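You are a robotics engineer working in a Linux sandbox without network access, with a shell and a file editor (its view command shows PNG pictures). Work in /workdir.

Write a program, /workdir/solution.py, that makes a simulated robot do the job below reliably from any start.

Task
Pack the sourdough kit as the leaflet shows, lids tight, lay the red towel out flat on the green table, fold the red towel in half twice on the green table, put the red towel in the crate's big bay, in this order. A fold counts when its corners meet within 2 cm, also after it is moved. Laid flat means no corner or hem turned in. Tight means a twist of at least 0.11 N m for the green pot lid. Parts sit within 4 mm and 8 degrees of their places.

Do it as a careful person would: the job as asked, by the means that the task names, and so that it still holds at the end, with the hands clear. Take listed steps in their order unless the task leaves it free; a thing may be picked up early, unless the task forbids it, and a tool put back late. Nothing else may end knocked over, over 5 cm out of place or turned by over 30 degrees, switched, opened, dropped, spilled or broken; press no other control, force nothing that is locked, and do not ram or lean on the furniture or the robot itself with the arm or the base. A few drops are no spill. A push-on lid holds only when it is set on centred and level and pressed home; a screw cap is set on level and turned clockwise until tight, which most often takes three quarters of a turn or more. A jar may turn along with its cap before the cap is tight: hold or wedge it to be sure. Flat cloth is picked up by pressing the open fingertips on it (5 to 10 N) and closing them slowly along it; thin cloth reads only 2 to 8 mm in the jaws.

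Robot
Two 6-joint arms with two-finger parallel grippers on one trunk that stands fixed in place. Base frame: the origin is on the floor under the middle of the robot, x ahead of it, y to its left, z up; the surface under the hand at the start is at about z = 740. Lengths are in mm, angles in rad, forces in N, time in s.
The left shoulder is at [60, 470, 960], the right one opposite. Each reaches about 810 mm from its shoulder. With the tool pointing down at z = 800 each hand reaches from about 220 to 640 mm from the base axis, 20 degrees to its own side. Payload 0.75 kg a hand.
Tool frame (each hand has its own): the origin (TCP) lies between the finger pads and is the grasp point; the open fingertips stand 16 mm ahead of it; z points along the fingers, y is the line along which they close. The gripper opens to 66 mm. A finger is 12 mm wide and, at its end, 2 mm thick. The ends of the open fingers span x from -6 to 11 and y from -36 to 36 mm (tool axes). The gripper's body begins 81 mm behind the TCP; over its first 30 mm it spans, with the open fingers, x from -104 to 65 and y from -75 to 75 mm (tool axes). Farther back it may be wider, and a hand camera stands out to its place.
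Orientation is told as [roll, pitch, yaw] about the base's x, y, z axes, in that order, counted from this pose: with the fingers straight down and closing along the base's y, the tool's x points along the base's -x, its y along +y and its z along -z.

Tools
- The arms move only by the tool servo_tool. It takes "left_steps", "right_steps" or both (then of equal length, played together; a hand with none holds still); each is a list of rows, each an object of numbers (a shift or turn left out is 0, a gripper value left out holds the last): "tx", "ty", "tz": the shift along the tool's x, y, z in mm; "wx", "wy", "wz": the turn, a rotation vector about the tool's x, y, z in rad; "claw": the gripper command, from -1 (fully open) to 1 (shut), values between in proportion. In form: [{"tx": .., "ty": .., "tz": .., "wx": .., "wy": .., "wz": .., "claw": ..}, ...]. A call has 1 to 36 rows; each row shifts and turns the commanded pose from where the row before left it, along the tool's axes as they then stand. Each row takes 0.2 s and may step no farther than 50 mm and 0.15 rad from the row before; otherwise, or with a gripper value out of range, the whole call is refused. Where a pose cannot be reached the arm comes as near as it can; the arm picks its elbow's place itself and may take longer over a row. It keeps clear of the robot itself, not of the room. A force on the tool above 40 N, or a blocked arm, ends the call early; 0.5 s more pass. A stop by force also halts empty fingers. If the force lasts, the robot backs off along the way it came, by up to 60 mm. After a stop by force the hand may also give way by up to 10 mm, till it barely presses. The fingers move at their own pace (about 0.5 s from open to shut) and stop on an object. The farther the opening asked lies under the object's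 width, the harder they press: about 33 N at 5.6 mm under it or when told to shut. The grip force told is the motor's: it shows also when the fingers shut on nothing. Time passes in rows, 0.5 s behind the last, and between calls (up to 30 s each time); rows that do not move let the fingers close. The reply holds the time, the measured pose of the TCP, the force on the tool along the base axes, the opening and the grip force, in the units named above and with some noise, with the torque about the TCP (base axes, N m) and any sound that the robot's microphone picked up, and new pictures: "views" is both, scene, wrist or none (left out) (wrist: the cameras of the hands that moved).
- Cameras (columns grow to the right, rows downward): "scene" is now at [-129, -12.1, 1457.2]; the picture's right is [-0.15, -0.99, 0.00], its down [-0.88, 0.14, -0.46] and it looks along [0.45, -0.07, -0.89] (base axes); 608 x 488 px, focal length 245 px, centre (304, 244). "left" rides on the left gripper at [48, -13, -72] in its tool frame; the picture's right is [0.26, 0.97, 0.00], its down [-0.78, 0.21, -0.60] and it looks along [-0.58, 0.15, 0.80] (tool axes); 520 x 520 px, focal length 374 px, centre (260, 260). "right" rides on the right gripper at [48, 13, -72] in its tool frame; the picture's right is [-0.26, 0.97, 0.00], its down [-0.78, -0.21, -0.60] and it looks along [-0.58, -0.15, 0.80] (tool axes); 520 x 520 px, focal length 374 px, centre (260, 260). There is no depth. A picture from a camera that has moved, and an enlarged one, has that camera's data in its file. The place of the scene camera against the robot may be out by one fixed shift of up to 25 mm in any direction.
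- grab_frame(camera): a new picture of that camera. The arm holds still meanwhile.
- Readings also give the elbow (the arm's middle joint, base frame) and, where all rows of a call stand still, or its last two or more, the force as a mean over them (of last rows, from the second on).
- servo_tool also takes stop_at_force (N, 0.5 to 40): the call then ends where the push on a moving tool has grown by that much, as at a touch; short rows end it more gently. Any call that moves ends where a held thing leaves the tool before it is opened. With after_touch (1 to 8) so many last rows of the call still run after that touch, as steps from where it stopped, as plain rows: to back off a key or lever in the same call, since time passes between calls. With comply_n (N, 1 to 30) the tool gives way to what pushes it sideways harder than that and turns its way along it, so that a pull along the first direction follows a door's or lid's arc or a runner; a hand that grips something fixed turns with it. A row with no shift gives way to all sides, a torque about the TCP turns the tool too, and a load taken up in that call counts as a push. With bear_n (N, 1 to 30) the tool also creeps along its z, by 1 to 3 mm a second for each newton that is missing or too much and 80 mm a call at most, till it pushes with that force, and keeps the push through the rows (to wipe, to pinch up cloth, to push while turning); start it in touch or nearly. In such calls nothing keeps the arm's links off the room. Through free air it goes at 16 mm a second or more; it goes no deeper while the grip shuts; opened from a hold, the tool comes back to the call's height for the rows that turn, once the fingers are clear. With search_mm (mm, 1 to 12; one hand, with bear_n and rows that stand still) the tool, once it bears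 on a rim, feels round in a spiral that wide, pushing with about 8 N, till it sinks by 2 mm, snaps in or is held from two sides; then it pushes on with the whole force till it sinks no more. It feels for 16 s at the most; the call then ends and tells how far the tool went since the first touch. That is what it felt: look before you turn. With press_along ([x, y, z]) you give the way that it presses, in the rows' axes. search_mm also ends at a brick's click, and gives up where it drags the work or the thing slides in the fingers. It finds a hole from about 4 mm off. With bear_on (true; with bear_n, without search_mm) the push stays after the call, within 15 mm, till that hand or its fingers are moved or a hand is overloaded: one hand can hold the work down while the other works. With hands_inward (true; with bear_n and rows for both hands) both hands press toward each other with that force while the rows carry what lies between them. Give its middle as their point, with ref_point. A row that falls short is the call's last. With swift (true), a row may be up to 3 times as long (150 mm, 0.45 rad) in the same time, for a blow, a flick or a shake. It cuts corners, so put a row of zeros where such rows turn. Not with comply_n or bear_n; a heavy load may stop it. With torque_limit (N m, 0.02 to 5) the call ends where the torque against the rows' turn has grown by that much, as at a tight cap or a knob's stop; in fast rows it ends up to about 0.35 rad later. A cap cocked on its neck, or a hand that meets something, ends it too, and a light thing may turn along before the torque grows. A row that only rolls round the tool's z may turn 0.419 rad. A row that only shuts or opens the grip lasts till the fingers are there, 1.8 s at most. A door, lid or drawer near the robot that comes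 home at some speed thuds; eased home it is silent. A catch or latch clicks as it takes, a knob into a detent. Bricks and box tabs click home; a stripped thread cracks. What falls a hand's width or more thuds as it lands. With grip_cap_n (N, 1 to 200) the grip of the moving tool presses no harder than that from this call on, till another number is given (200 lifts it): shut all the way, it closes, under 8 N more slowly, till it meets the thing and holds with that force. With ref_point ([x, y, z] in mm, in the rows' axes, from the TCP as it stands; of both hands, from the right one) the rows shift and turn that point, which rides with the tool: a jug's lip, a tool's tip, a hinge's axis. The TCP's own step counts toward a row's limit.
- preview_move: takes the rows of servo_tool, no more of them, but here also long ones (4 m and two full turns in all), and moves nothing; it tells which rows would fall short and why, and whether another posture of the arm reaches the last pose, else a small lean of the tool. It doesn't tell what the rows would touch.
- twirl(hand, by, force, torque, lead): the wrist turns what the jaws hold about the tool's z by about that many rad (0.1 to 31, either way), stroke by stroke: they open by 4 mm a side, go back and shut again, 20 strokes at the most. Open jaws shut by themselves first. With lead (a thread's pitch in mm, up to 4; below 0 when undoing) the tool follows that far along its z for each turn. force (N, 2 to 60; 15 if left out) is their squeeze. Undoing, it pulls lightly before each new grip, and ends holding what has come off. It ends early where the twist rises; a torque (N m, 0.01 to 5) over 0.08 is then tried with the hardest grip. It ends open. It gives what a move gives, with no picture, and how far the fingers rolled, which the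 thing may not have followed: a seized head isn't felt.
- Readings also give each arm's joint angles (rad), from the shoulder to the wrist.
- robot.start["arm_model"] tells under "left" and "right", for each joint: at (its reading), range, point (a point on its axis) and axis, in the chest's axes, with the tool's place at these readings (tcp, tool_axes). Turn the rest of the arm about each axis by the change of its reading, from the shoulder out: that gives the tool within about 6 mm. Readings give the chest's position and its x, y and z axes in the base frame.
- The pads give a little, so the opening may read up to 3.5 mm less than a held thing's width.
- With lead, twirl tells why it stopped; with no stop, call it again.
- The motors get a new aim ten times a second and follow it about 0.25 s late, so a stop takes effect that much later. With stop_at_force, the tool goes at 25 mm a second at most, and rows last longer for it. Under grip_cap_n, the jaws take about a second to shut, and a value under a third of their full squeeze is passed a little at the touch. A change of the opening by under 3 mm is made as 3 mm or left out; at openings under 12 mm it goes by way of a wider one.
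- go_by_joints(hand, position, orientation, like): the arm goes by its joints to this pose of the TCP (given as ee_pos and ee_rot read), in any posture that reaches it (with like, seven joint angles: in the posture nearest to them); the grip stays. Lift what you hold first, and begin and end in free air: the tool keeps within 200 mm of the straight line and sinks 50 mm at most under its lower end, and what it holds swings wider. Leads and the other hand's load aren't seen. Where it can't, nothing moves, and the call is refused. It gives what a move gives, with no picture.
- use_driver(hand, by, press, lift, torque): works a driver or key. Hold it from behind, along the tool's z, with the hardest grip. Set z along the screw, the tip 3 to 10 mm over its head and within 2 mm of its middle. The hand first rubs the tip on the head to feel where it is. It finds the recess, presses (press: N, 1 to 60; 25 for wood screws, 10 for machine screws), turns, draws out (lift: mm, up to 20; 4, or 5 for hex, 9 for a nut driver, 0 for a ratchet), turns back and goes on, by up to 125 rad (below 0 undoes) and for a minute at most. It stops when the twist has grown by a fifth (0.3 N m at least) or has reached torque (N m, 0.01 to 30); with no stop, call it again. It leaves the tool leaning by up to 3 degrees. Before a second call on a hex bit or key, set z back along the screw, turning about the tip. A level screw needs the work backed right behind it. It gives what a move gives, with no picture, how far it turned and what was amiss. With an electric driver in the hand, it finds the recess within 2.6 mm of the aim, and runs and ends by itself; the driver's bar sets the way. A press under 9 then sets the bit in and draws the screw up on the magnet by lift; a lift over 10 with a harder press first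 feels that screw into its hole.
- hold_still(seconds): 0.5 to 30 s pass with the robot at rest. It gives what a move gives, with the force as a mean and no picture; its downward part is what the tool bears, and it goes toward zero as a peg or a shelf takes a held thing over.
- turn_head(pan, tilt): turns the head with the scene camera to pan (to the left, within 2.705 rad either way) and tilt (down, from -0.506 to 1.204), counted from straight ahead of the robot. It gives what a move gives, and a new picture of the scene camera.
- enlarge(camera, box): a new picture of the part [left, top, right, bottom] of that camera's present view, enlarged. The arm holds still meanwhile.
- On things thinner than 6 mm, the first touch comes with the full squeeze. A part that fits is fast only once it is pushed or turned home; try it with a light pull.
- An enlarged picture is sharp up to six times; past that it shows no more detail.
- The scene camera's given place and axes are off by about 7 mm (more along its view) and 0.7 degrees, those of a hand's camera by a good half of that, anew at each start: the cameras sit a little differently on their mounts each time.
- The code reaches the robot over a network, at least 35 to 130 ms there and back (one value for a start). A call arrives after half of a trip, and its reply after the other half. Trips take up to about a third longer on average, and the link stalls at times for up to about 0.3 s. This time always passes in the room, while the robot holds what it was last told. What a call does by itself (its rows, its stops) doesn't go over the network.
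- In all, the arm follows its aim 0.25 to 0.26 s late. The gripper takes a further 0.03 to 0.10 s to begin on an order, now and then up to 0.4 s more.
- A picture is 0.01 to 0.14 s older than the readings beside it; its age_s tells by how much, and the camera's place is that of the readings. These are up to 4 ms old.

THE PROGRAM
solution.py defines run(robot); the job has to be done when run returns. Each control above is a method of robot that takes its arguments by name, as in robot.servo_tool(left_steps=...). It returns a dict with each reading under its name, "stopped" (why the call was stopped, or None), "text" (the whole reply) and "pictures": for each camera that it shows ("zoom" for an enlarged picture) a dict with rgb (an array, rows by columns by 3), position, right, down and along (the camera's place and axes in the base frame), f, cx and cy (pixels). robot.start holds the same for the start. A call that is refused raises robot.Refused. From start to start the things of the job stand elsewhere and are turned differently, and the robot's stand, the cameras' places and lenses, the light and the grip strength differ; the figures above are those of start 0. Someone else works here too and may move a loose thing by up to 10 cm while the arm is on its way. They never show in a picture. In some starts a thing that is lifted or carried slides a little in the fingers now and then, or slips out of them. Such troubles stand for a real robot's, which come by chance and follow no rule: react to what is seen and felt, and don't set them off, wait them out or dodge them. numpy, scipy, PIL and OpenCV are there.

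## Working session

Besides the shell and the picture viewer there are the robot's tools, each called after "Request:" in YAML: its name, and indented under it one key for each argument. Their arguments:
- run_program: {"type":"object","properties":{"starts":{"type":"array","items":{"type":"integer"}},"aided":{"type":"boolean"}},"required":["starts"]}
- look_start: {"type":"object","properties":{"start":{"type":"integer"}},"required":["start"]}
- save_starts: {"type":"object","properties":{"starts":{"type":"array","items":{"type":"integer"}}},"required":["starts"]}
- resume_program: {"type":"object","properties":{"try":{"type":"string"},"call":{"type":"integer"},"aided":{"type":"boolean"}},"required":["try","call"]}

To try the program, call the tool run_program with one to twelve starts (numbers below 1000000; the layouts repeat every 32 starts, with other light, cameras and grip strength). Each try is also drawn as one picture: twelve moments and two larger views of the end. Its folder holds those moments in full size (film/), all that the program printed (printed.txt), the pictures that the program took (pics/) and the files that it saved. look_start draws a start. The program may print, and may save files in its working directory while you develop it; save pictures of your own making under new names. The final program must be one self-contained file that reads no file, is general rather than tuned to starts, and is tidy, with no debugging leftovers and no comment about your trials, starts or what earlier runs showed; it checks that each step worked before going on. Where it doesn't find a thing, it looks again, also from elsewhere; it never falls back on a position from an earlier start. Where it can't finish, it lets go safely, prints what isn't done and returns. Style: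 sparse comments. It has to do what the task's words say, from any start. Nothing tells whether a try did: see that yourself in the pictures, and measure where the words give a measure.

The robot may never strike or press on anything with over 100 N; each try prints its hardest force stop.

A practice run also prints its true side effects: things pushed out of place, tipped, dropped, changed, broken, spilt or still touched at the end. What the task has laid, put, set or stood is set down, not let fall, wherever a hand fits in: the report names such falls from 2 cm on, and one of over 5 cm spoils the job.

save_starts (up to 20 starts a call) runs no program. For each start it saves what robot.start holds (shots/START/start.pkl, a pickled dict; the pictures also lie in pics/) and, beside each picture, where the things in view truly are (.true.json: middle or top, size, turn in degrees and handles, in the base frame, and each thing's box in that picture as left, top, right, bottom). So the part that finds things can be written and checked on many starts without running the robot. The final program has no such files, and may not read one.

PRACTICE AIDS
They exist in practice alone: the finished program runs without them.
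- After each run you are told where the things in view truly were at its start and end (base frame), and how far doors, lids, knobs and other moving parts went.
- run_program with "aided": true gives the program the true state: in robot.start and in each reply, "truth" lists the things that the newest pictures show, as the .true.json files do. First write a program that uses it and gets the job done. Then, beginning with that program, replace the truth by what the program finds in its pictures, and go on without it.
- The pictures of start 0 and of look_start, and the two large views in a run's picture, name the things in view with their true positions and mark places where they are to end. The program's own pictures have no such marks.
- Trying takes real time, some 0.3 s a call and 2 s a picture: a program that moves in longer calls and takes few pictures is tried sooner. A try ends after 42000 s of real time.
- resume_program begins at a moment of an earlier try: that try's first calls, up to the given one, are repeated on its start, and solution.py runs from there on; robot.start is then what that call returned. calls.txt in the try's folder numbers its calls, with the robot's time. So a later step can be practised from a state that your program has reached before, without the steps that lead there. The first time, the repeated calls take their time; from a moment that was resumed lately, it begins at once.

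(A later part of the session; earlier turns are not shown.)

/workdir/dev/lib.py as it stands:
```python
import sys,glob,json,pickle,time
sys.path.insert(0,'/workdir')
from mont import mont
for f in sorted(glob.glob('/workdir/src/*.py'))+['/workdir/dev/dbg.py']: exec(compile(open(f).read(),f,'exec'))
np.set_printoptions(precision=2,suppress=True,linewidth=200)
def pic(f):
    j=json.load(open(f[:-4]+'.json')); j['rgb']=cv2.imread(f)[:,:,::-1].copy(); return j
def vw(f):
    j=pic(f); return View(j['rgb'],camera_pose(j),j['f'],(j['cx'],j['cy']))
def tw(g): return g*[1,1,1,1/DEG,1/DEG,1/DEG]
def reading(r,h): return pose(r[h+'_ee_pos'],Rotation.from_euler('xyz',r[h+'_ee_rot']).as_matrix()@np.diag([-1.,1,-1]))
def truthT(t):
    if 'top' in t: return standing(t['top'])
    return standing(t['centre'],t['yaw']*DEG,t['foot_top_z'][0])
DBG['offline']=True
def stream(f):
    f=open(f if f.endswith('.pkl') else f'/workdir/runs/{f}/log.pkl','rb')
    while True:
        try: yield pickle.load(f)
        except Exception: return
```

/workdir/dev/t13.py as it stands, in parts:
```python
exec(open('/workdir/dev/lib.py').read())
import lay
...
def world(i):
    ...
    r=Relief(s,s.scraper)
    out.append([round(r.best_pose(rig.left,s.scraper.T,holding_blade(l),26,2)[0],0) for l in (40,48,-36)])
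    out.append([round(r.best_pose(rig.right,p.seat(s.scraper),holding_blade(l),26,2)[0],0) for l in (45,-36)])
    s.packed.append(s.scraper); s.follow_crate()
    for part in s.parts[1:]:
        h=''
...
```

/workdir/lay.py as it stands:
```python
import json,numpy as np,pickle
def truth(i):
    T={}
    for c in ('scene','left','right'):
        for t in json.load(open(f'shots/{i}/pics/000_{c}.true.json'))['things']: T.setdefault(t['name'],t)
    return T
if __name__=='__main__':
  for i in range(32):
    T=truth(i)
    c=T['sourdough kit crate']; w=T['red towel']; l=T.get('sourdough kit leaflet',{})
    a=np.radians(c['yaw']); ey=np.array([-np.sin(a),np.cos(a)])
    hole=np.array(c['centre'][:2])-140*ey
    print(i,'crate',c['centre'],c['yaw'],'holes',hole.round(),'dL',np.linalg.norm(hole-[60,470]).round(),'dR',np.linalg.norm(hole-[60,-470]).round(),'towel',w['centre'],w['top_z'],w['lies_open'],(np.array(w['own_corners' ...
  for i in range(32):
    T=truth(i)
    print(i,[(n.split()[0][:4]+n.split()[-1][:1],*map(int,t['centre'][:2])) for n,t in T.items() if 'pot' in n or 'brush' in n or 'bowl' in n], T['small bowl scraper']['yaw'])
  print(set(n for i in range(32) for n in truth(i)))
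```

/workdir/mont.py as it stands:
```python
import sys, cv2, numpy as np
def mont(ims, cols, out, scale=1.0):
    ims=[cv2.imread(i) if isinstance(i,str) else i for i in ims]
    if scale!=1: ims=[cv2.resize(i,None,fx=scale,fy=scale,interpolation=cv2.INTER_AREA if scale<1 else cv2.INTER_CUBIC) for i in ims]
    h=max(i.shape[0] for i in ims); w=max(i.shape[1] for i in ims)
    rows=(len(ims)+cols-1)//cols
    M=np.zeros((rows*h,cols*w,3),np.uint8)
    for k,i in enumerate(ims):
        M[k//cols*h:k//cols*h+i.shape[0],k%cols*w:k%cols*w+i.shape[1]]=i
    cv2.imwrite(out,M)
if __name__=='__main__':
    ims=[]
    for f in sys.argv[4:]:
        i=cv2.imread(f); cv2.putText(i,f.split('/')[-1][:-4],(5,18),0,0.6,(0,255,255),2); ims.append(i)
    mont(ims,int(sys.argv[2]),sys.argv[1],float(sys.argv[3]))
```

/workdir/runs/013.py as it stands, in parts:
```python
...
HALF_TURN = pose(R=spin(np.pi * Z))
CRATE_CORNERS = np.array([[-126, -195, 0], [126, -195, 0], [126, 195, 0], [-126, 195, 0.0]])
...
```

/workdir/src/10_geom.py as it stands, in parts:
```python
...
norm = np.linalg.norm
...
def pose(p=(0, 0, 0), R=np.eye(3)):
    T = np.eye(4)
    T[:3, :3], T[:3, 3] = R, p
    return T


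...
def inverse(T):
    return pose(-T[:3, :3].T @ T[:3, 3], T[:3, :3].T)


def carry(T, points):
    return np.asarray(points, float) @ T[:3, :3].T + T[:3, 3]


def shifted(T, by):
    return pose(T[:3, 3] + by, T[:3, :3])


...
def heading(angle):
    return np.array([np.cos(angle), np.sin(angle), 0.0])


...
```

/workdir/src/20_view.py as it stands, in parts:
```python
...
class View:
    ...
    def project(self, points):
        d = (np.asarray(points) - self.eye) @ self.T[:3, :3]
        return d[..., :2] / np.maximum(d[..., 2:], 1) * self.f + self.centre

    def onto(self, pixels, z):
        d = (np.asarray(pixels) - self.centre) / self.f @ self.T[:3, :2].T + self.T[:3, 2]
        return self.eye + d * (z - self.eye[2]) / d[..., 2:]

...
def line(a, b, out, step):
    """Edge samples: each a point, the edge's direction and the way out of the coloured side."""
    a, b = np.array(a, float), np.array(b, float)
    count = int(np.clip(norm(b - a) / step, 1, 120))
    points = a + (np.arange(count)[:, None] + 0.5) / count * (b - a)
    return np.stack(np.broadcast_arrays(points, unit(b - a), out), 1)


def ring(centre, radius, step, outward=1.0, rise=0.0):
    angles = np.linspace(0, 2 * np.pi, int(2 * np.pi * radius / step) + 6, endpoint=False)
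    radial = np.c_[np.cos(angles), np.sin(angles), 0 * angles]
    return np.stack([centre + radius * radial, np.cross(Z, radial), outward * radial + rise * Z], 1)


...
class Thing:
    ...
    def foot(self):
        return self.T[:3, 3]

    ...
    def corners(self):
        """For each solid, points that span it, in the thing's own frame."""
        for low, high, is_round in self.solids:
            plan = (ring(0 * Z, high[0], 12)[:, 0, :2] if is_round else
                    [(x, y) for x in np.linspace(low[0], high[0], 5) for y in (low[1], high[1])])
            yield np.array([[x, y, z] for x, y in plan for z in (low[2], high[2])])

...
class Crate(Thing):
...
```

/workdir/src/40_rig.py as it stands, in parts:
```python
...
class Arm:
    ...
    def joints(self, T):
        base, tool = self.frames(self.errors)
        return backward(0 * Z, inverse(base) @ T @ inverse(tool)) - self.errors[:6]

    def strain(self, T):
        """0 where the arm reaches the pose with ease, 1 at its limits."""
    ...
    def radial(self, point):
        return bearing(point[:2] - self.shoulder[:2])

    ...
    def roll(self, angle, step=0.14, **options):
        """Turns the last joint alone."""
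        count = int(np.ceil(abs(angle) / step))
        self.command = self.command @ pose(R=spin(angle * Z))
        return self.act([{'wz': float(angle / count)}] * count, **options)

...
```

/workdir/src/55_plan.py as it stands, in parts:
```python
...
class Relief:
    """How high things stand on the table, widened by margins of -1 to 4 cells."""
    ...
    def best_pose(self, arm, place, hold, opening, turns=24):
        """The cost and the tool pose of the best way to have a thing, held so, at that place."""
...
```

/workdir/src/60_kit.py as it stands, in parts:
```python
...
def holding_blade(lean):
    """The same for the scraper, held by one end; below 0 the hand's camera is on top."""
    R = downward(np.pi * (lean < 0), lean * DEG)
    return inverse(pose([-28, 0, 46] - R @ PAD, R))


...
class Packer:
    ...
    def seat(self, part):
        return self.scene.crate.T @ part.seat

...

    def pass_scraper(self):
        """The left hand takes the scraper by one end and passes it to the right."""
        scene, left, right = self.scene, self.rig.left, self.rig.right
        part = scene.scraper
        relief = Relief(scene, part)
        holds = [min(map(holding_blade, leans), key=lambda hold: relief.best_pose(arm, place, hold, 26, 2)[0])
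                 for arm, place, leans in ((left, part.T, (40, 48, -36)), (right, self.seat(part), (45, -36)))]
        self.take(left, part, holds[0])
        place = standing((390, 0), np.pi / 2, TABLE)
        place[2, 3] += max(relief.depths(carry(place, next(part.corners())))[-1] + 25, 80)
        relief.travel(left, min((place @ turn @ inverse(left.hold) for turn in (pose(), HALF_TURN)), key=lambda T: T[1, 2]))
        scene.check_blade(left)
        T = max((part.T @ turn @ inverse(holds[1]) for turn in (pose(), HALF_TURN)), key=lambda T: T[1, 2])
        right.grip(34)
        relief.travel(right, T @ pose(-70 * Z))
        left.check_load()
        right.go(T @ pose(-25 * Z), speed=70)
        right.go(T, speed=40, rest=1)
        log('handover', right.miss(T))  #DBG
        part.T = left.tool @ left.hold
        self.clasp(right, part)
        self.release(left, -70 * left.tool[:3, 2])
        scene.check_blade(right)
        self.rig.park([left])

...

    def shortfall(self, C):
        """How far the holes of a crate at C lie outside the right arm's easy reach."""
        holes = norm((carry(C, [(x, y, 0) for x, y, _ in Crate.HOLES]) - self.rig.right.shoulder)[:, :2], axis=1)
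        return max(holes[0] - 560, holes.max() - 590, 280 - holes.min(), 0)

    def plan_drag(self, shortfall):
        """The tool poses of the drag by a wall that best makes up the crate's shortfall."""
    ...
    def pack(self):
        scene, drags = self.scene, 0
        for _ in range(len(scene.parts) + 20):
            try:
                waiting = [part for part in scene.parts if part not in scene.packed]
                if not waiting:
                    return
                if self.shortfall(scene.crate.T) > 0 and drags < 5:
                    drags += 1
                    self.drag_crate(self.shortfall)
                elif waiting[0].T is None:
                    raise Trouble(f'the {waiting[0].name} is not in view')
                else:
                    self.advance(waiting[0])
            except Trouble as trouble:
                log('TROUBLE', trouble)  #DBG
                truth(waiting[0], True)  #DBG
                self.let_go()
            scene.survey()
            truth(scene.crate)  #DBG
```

```bash
cd /workdir && cat > dev/t14.py <<'E'
exec(open('/workdir/dev/t13.py').read().split("if __name__")[0])
log=lambda *a:None
for i in (0,3,8,11,13,22,25,29):
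    rig,s,p=world(i); out=[i]
    for k in range(4):
        if p.shortfall(s.crate.T)<=0: break
        path=p.plan_drag(p.shortfall); s.crate.T=path[-1]@inverse(path[0])@s.crate.T
    r=Relief(s,s.scraper)
    print(i,'L',[round(float(r.best_pose(rig.left,s.scraper.T,holding_blade(l),26,2)[0])) if r.best_pose(rig.left,s.scraper.T,holding_blade(l),26,2)[0]<1e9 else None for l in (40,48,56,62,-36,-45,-52)], 'dist %.0f'%norm((p.seat(s.scraper)[:3,3]-rig.right.shoulder)[:2]))
    for l in (12,20,27,36,45,54,-20,-29,-36,-45):
        o=[]
        for turn in (pose(),HALF_TURN):
            T=p.seat(s.scraper)@turn@inverse(holding_blade(l))
            if rig.right.strain(T)<1.5: o.append((rig.right.joints(T)[3:],round(rig.right.strain(T),2),round(rig.right.strain(shifted(T,80*Z)),2)))
        if o and i in (3,11,22,25,29): print('   ',l,*[x for y in o for x in y])
E
python3 dev/t14.py
```

```text
0 L [11, 13, 16, 39, 1, 1, 2] dist 472
3 L [36, None, None, None, 0, 1, 16] dist 475
    12 [-0.04  0.61  0.16] 0 0 [ 0.02  1.39 -3.05] 1.23 1.22
    20 [-0.12  0.4   0.23] 0.45 0 [ 0.03  1.64 -3.06] 1.24 1.23
    27 [-0.31  0.21  0.43] 1.02 0.29 [ 0.04  1.89 -3.05] 1.23 1.06
    36 [-2.15  0.11  2.28] 1.34 1.0
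    45 [-2.79  0.35  2.93] 0.96 1.27
    54 [-2.89  0.63  3.05] 1.22 0.79
    -20 [-0.12  0.39 -2.9 ] 0.89 1.0 [0.03 1.66 0.08] 0.39 0.63
    -29 [-0.5   0.15 -2.52] 1.22 0.75 [0.05 2.09 0.1 ] 1.13 1.31
    -36 [-2.27  0.12 -0.75] 1.3 1.04
    -45 [-2.81  0.37 -0.19] 0.82 1.24
8 L [12, 16, 33, 54, 1, 4, 4] dist 452
11 L [9, 9, 21, 25, 3, 3, 3] dist 463
    12 [ 0.02  1.35 -3.03] 1.19 1.18 [-0.06  0.59  0.2 ] 0 0
    20 [ 0.04  1.58 -3.04] 1.2 1.18 [-0.15  0.38  0.3 ] 0.51 0
    27 [ 0.05  1.8  -3.04] 1.19 1.17 [-0.42  0.2   0.57] 1.06 0.32
    36 [ 0.07  2.2  -3.02] 1.25 1.39 [-2.16  0.14  2.33] 1.25 0.99
    45 [-2.73  0.38  2.91] 0.91 1.17
    54 [-2.84  0.66  3.04] 1.19 0.68
    -20 [0.04 1.6  0.1 ] 0.09 0.33 [-0.16  0.37 -2.83] 0.73 0.88
    -29 [0.05 1.91 0.11] 0.82 1.0 [-0.68  0.14 -2.3 ] 1.24 0.56
    -36 [0.07 2.19 0.12] 1.35 1.48 [-2.25  0.15 -0.72] 1.21 1.03
    -45 [-2.74  0.4  -0.22] 0.69 1.14
13 L [12, 21, 45, 113, 1, 4, 4] dist 414
22 L [10, 13, 24, 37, 5, 4, 4] dist 467
    12 [ 0.02  1.37 -3.06] 1.24 1.23 [-0.04  0.6   0.15] 0 0
    20 [ 0.03  1.6  -3.06] 1.25 1.23 [-0.12  0.39  0.23] 0.5 0
    27 [ 0.04  1.84 -3.06] 1.24 1.22 [-0.32  0.2   0.44] 1.06 0.32
    36 [ 0.06  2.2  -3.05] 1.38 1.52 [-2.26  0.12  2.39] 1.32 1.02
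    45 [-2.81  0.37  2.95] 1.0 1.26
    54 [-2.9   0.65  3.06] 1.24 0.82
    -20 [0.03 1.62 0.08] 0.21 0.45 [-0.12  0.37 -2.9 ] 0.89 1.01
    -29 [0.04 1.96 0.09] 0.95 1.13 [-0.54  0.13 -2.48] 1.26 0.76
    -36 [0.06 2.19 0.1 ] 1.48 1.61 [-2.36  0.13 -0.65] 1.28 1.06
    -45 [-2.83  0.39 -0.18] 0.85 1.23
25 L [10, 11, 11, 11, 2, 2, 2] dist 469
    12 [ 0.03  0.6  -0.09] 0 0 [-0.01  1.37  3.09] 1.31 1.31
    20 [ 0.07  0.39 -0.14] 0.5 0 [-0.02  1.61  3.09] 1.32 1.31
    27 [ 0.2   0.19 -0.27] 1.09 0.33 [-0.02  1.85  3.09] 1.31 1.3
    36 [ 2.52  0.09 -2.6 ] 1.39 1.07 [-0.03  2.2   3.08] 1.43 1.57
    45 [ 2.94  0.36 -3.02] 1.16 1.36
    54 [ 3.    0.65 -3.09] 1.31 1.05
    -20 [0.08 0.37 3.  ] 1.1 1.17 [-0.02  1.63 -0.05] 0.26 0.5
    -29 [0.35 0.12 2.71] 1.3 1.02 [-0.03  1.98 -0.05] 1.0 1.18
    -36 [2.61 0.11 0.45] 1.34 1.11
    -45 [2.95 0.38 0.11] 1.09 1.32
29 L [12, 15, 18, 21, 2, 2, 2] dist 460
    12 [ 0.01  1.34 -3.09] 1.31 1.3 [-0.03  0.58  0.1 ] 0 0
    20 [ 0.02  1.57 -3.09] 1.31 1.31 [-0.08  0.37  0.15] 0.55 0
    27 [ 0.02  1.79 -3.09] 1.31 1.3 [-0.23  0.18  0.3 ] 1.14 0.37
    36 [ 0.04  2.2  -3.08] 1.19 1.33 [-2.6   0.11  2.68] 1.34 1.09
    45 [-2.94  0.38  3.03] 1.18 1.33
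    54 [-2.99  0.67  3.09] 1.32 1.05
    -20 [0.02 1.59 0.05] 0.03 0.27 [-0.08  0.35 -2.99] 1.08 1.16
    -29 [0.03 1.89 0.05] 0.76 0.95 [-0.43  0.11 -2.64] 1.34 0.99
    -36 [0.03 2.19 0.06] 1.3 1.43 [-2.67  0.13 -0.39] 1.29 1.14
    -45 [-2.95  0.4  -0.1 ] 1.1 1.29
```

```bash
cd /workdir && python3 - <<'E'
def sub(f,a,b):
    s=open(f).read(); assert s.count(a)==1,(f,a,s.count(a)); open(f,'w').write(s.replace(a,b))
f='src/60_kit.py'
sub(f,'''        holds = [min(map(holding_blade, leans), key=lambda hold: relief.best_pose(arm, place, hold, 26, 2)[0])
                 for arm, place, leans in ((left, part.T, (40, 48, -36)), (right, self.seat(part), (45, -36)))]
''','''        holds = self.blade_hold(left, part.T)[1], self.blade_hold(right, self.seat(part))[1]
''')
sub(f,'''    def pass_scraper(self):''','''    def blade_hold(self, arm, place):
        relief = Relief(self.scene, self.scene.scraper)
        return min(((relief.best_pose(arm, place, hold, 26, 2)[0], hold) for hold in map(holding_blade, (43, -38))), key=first)

    def pass_scraper(self):''')
sub(f,'''        return max(holes[0] - 560, holes.max() - 590, 280 - holes.min(), 0)
''','''        beyond = max(holes[0] - 560, holes.max() - 590, 280 - holes.min(), 0)
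        if self.scene.scraper in self.scene.packed:
            return beyond
        return beyond + 120 * max(0.55 - abs(C[:3, 1] @ heading(self.rig.right.radial(carry(C, Crate.SLOT)))), 0)

    def crate_is_handy(self):
        """Whether all seats can be reached; a slot that points at the shoulder would leave the wrist straight."""
        scraper, arm = self.scene.scraper, self.rig.right
        if scraper in self.scene.packed:
            return self.shortfall(self.scene.crate.T) < 8
        return self.reach_gap(self.scene.crate.T) == 0 and self.blade_hold(arm, self.seat(scraper))[0] < 32
''')
sub(f,'''    def shortfall(self, C):
''','''    def reach_gap(self, C):
''')
sub(f,'''        beyond = max(holes[0] - 560, holes.max() - 590, 280 - holes.min(), 0)
        if self.scene.scraper in self.scene.packed:
            return beyond
        return beyond + 120 * max(0.55 - abs(C[:3, 1] @ heading(self.rig.right.radial(carry(C, Crate.SLOT)))), 0)

    def crate_is_handy(self):
        """Whether all seats can be reached; a slot that points at the shoulder would leave the wrist straight."""
        scraper, arm = self.scene.scraper, self.rig.right
        if scraper in self.scene.packed:
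            return self.shortfall(self.scene.crate.T) < 8
        return self.reach_gap(self.scene.crate.T) == 0 and self.blade_hold(arm, self.seat(scraper))[0] < 32
''','''        return max(holes[0] - 555, holes.max() - 580, 290 - holes.min(), 0)

    def shortfall(self, C):
        """The same, and how nearly the slot points at the shoulder, which would leave the wrist straight."""
        askew = abs(C[:3, 1] @ heading(self.rig.right.radial(carry(C, Crate.SLOT))))
        return self.reach_gap(C) + 120 * max(0.55 - askew, 0) * (self.scene.scraper not in self.scene.packed)

    def crate_is_handy(self):
        scraper = self.scene.scraper
        return self.reach_gap(self.scene.crate.T) < 12 and (
            scraper in self.scene.packed or self.blade_hold(self.rig.right, self.seat(scraper))[0] < 32)
''')
sub(f,"if self.shortfall(scene.crate.T) > 0 and drags < 5:","if drags < 5 and not self.crate_is_handy():")
sub('dev/t13.py',"if p.shortfall(s.crate.T)<=0: break","if p.crate_is_handy(): break")
sub('dev/t13.py',"for l in (40,48,-36)]","for l in (43,-38)]")
sub('dev/t13.py',"for l in (45,-36)]","for l in (43,-38)]")
sub('dev/t13.py',"for part in s.parts[1:]:","for part in s.parts[1:]*('hops' in os.environ):")
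sub('dev/lib.py',"import sys,","import os,sys,")
E
(python3 dev/t13.py $(seq 0 15) > v/p0.txt 2>&1 &  python3 dev/t13.py $(seq 16 31) > v/p1.txt 2>&1; wait); cat v/p0.txt v/p1.txt | grep "drag\|inf\|cannot"
```

```text
3 drag 53>0 (135mm -23deg) [(51.0), (0.0)] [(10.0), (4.0)] 1s
4 drag 85>0 (119mm -9deg) [(11.0), (2.0)] [(12.0), (1.0)] 1s
5 drag 32>0 (60mm -1deg) [(36.0), (3.0)] [(11.0), (2.0)] 1s
7 drag 82>0 (105mm 1deg) [(10.0), (2.0)] [(9.0), (2.0)] 3s
8 drag 147>5 (164mm -9deg) [(13.0), (1.0)] [(12.0), (5.0)] 1s
9 drag 79>0 (90mm -6deg) [(12.0), (1.0)] [(9.0), (2.0)] 2s
10 drag 128>13 (135mm -18deg) [(17.0), (1.0)] [(12.0), (9.0)] 2s
11 drag 205>59 (225mm -18deg) drag 59>0 (120mm -20deg) [(9.0), (3.0)] [(12.0), (4.0)] 2s
13 [(14.0), (1.0)] [inf, (12.0)] 0s
14 drag 122>0 (165mm -17deg) [(10.0), (2.0)] [(9.0), (2.0)] 2s
15 drag 149>3 (180mm -22deg) [(8.0), (4.0)] [(9.0), (3.0)] 2s
16 drag 63>0 (75mm 6deg) [(12.0), (2.0)] [(12.0), (5.0)] 1s
18 drag 53>0 (105mm 18deg) [(9.0), (2.0)] [(9.0), (2.0)] 2s
20 drag 135>0 (150mm 12deg) [(11.0), (1.0)] [(11.0), (3.0)] 2s
21 drag 74>0 (90mm -6deg) [(11.0), (1.0)] [(9.0), (3.0)] 2s
22 drag 54>0 (119mm -20deg) [(11.0), (5.0)] [(12.0), (5.0)] 2s
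25 drag 58>0 (181mm -30deg) [(10.0), (2.0)] [(10.0), (5.0)] 2s
29 drag 58>0 (134mm -20deg) [(13.0), (2.0)] [(12.0), (4.0)] 2s
```

```bash
cd /workdir && cat > dev/t15.py <<'E'
exec(open('/workdir/dev/t13.py').read().split("if __name__")[0])
log=lambda *a:None
for i in range(32):
    rig,s,p=world(i)
    for k in range(4):
        if p.crate_is_handy(): break
        path=p.plan_drag(p.shortfall); s.crate.T=path[-1]@inverse(path[0])@s.crate.T
    near=s.table.foot[0]-350
    rim=carry(s.crate.T,np.vstack([line(a,b,Z,10)[:,0] for a,b in zip(CRATE_CORNERS,np.roll(CRATE_CORNERS,1,0))]))
    lo=rim[rim[:,0]<near+350][:,1].max(); r=carry(s.rest.T,next(s.rest.corners())); hi=r[:,1].min()
    print(i,'near',near,'right edge',s.table.foot[1]-600,'crate y %.0f..%.0f'%(rim[:,1].min(),lo),'rest',s.rest.foot[:2],'hi %.0f'%hi,'width %.0f'%(hi-lo),'mid %.0f'%((hi+lo)/2),'bay %.0f'%norm((carry(s.crate.T,Crate.BAY)-rig.right.shoulder)[:2]))
v=vw('/workdir/shots/0/pics/000_scene.png')
for z in (833,860,900): print(z,v.onto(np.array([[200,250],[300,236],[400,223.]]),z))
E
python3 dev/t15.py
```

```text
0 near 250.0 right edge -670.0 crate y -649..-191 rest [411. 307.] hi 263 width 453 mid 36 bay 542
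1 near 200.0 right edge -520.0 crate y -384..-102 rest [391. 368.] hi 323 width 426 mid 110 bay 548
2 near 250.0 right edge -620.0 crate y -542..-138 rest [533. 440.] hi 395 width 533 mid 129 bay 604
3 near 250.0 right edge -720.0 crate y -625..-201 rest [324. 230.] hi 186 width 386 mid -8 bay 595
4 near 200.0 right edge -570.0 crate y -527..-132 rest [417. 414.] hi 370 width 502 mid 119 bay 359
5 near 200.0 right edge -770.0 crate y -578..-325 rest [353. 211.] hi 167 width 492 mid -79 bay 524
6 near 250.0 right edge -720.0 crate y -577..-299 rest [394. 300.] hi 255 width 555 mid -22 bay 607
7 near 200.0 right edge -670.0 crate y -648..-304 rest [456. 287.] hi 247 width 551 mid -29 bay 324
8 near 200.0 right edge -670.0 crate y -634..-203 rest [402. 276.] hi 231 width 434 mid 14 bay 383
9 near 250.0 right edge -720.0 crate y -520..-258 rest [410. 321.] hi 277 width 535 mid 10 bay 332
10 near 250.0 right edge -520.0 crate y -517..-62 rest [305. 435.] hi 394 width 456 mid 166 bay 433
11 near 300.0 right edge -570.0 crate y -521..-125 rest [498. 305.] hi 261 width 385 mid 68 bay 383
12 near 250.0 right edge -720.0 crate y -656..-224 rest [551. 275.] hi 232 width 456 mid 4 bay 544
13 near 200.0 right edge -770.0 crate y -715..-287 rest [282. 192.] hi 152 width 439 mid -68 bay 451
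14 near 250.0 right edge -570.0 crate y -485..-227 rest [498. 427.] hi 382 width 609 mid 78 bay 342
15 near 250.0 right edge -820.0 crate y -668..-380 rest [455. 130.] hi 87 width 467 mid -147 bay 328
16 near 300.0 right edge -570.0 crate y -575..-158 rest [368. 425.] hi 382 width 540 mid 112 bay 382
17 near 250.0 right edge -620.0 crate y -423..-162 rest [474. 306.] hi 261 width 423 mid 50 bay 570
18 near 250.0 right edge -620.0 crate y -512..-242 rest [485. 344.] hi 299 width 541 mid 29 bay 332
19 near 250.0 right edge -520.0 crate y -453..-33 rest [409. 494.] hi 449 width 483 mid 208 bay 553
20 near 250.0 right edge -670.0 crate y -660..-207 rest [429. 330.] hi 288 width 495 mid 40 bay 363
21 near 250.0 right edge -720.0 crate y -575..-317 rest [315. 175.] hi 131 width 448 mid -93 bay 319
22 near 200.0 right edge -770.0 crate y -679..-230 rest [353. 123.] hi 81 width 311 mid -74 bay 386
23 near 250.0 right edge -620.0 crate y -574..-150 rest [478. 302.] hi 261 width 411 mid 55 bay 535
24 near 250.0 right edge -520.0 crate y -495..-197 rest [409. 360.] hi 316 width 513 mid 59 bay 604
25 near 250.0 right edge -570.0 crate y -493..-44 rest [444. 366.] hi 322 width 367 mid 139 bay 586
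26 near 200.0 right edge -570.0 crate y -384..-120 rest [405. 389.] hi 344 width 464 mid 112 bay 612
27 near 250.0 right edge -670.0 crate y -685..-229 rest [453. 281.] hi 236 width 465 mid 4 bay 404
28 near 250.0 right edge -620.0 crate y -436..-152 rest [411. 329.] hi 287 width 439 mid 68 bay 573
29 near 200.0 right edge -570.0 crate y -471..-49 rest [349. 444.] hi 401 width 449 mid 176 bay 374
30 near 250.0 right edge -620.0 crate y -534..-146 rest [368. 295.] hi 254 width 400 mid 54 bay 604
31 near 200.0 right edge -770.0 crate y -738..-304 rest [365. 225.] hi 181 width 485 mid -61 bay 397
833 [[ 215.53  230.88  833.  ]
 [ 216.8   -55.66  833.  ]
 [ 214.76 -358.82  833.  ]]
860 [[ 200.62  220.37  860.  ]
 [ 201.85  -53.78  860.  ]
 [ 199.89 -343.82  860.  ]]
900 [[ 178.55  204.8   900.  ]
 [ 179.69  -50.99  900.  ]
 [ 177.86 -321.6   900.  ]]
```

```bash
cd /workdir && cat > dev/t16.py <<'E'
exec(open('/workdir/dev/lib.py').read())
v=vw('/workdir/shots/0/pics/000_scene.png'); I=np.uint8(np.clip(cv2.resize(v.rgb[...,::-1],None,fx=2,fy=2)*2,0,255))
for z,c in ((833,(0,0,255)),(740,(0,255,255))):
    for sg in (1,-1):
        for p in v.project(ring(np.array([60,470*sg,z]),100,10)[:,0]): cv2.circle(I,tuple(int(a*2) for a in p),2,c,-1)
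cv2.imwrite('v/a.png',I[300:])
for z in (833,740,700): print(z,v.onto(np.array([[200,250],[400,223.],[500,210],[574,372],[10,450]]),z).round().tolist())
E
python3 dev/t16.py
```

```text
833 [[216.0, 231.0, 833.0], [215.0, -359.0, 833.0], [213.0, -680.0, 833.0], [-226.0, -615.0, 833.0], [-178.0, 589.0, 833.0]]
740 [[267.0, 267.0, 740.0], [266.0, -410.0, 740.0], [263.0, -779.0, 740.0], [-240.0, -705.0, 740.0], [-185.0, 678.0, 740.0]]
700 [[289.0, 283.0, 700.0], [288.0, -433.0, 700.0], [285.0, -822.0, 700.0], [-247.0, -743.0, 700.0], [-188.0, 717.0, 700.0]]
```

View /workdir/v/a.png

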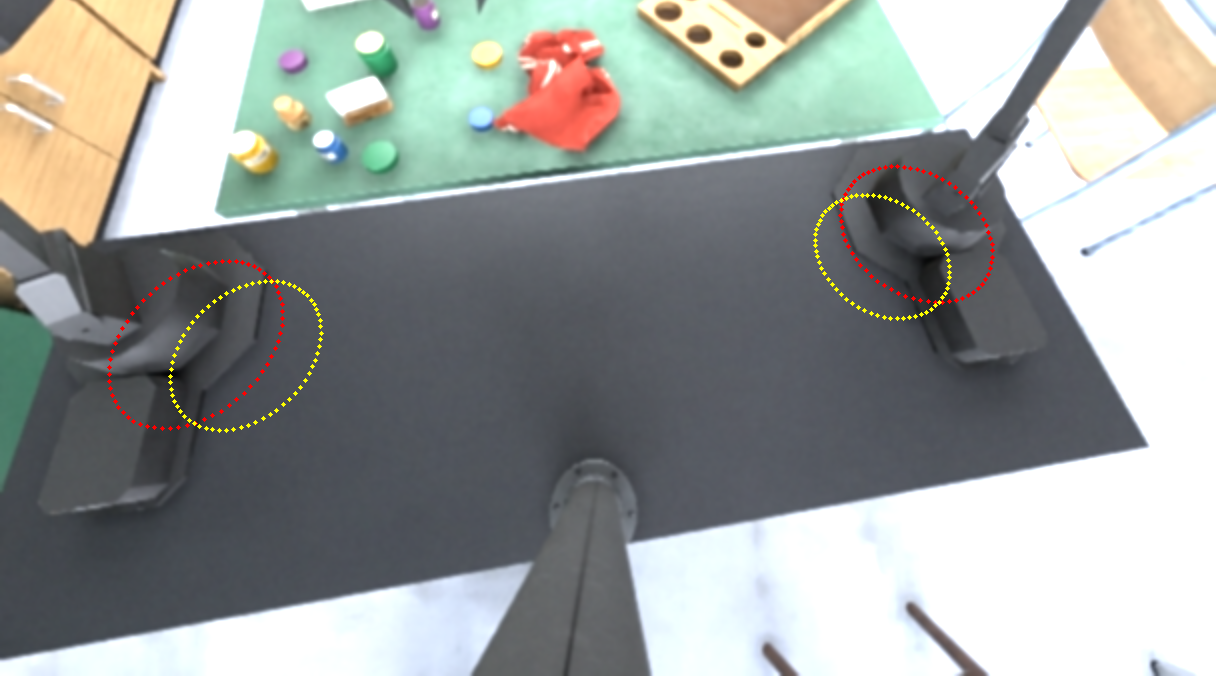

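```bash
cd /workdir && python3 - <<'E'
import cv2,numpy as np
ims=[]
for s in (0,2,6,12):
    I=cv2.imread(f'runs/013_start{s}/d0010_survey.jpg'); f=I.astype(float)+6
    m=(np.log(f[...,2]/f[...,1])>.8)&(I[...,2]>60); m=cv2.morphologyEx(np.uint8(m),cv2.MORPH_OPEN,np.ones((9,9)))
    y,x=np.median(np.argwhere(m),0).astype(int); print(I.shape)
    ims.append(cv2.resize(cv2.copyMakeBorder(I,200,200,200,200,0)[y+20:y+380,x+10:x+390],None,fx=1.1,fy=1.1))
cv2.imwrite('v/a.png',np.hstack(ims))
E
```

```text
(976, 1824, 3)
(976, 1824, 3)
(976, 1824, 3)
(976, 1824, 3)
```

View /workdir/v/a.png

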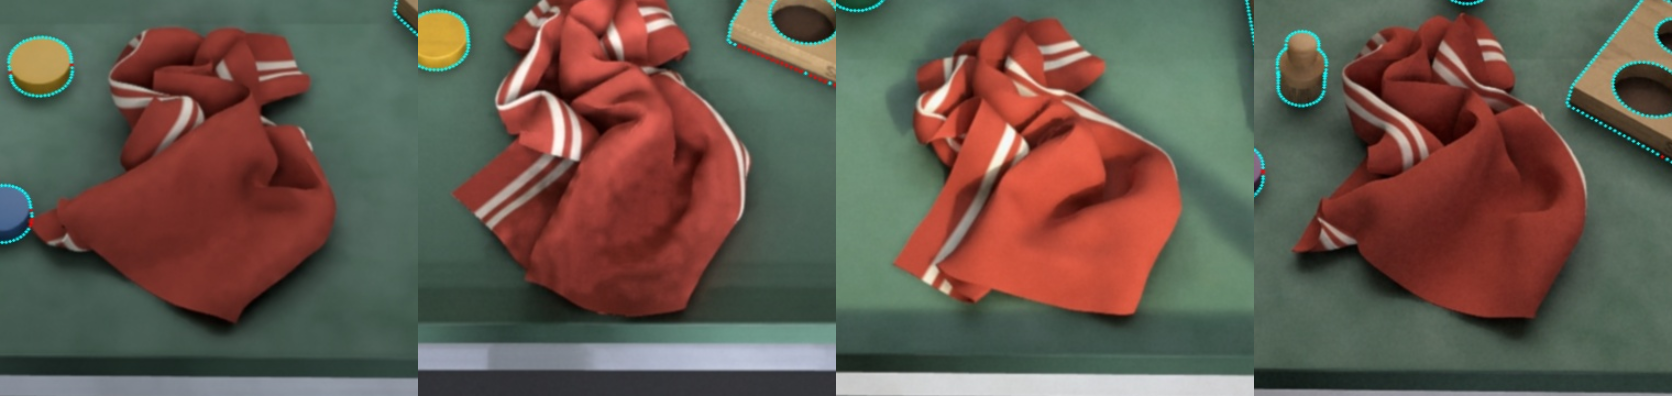

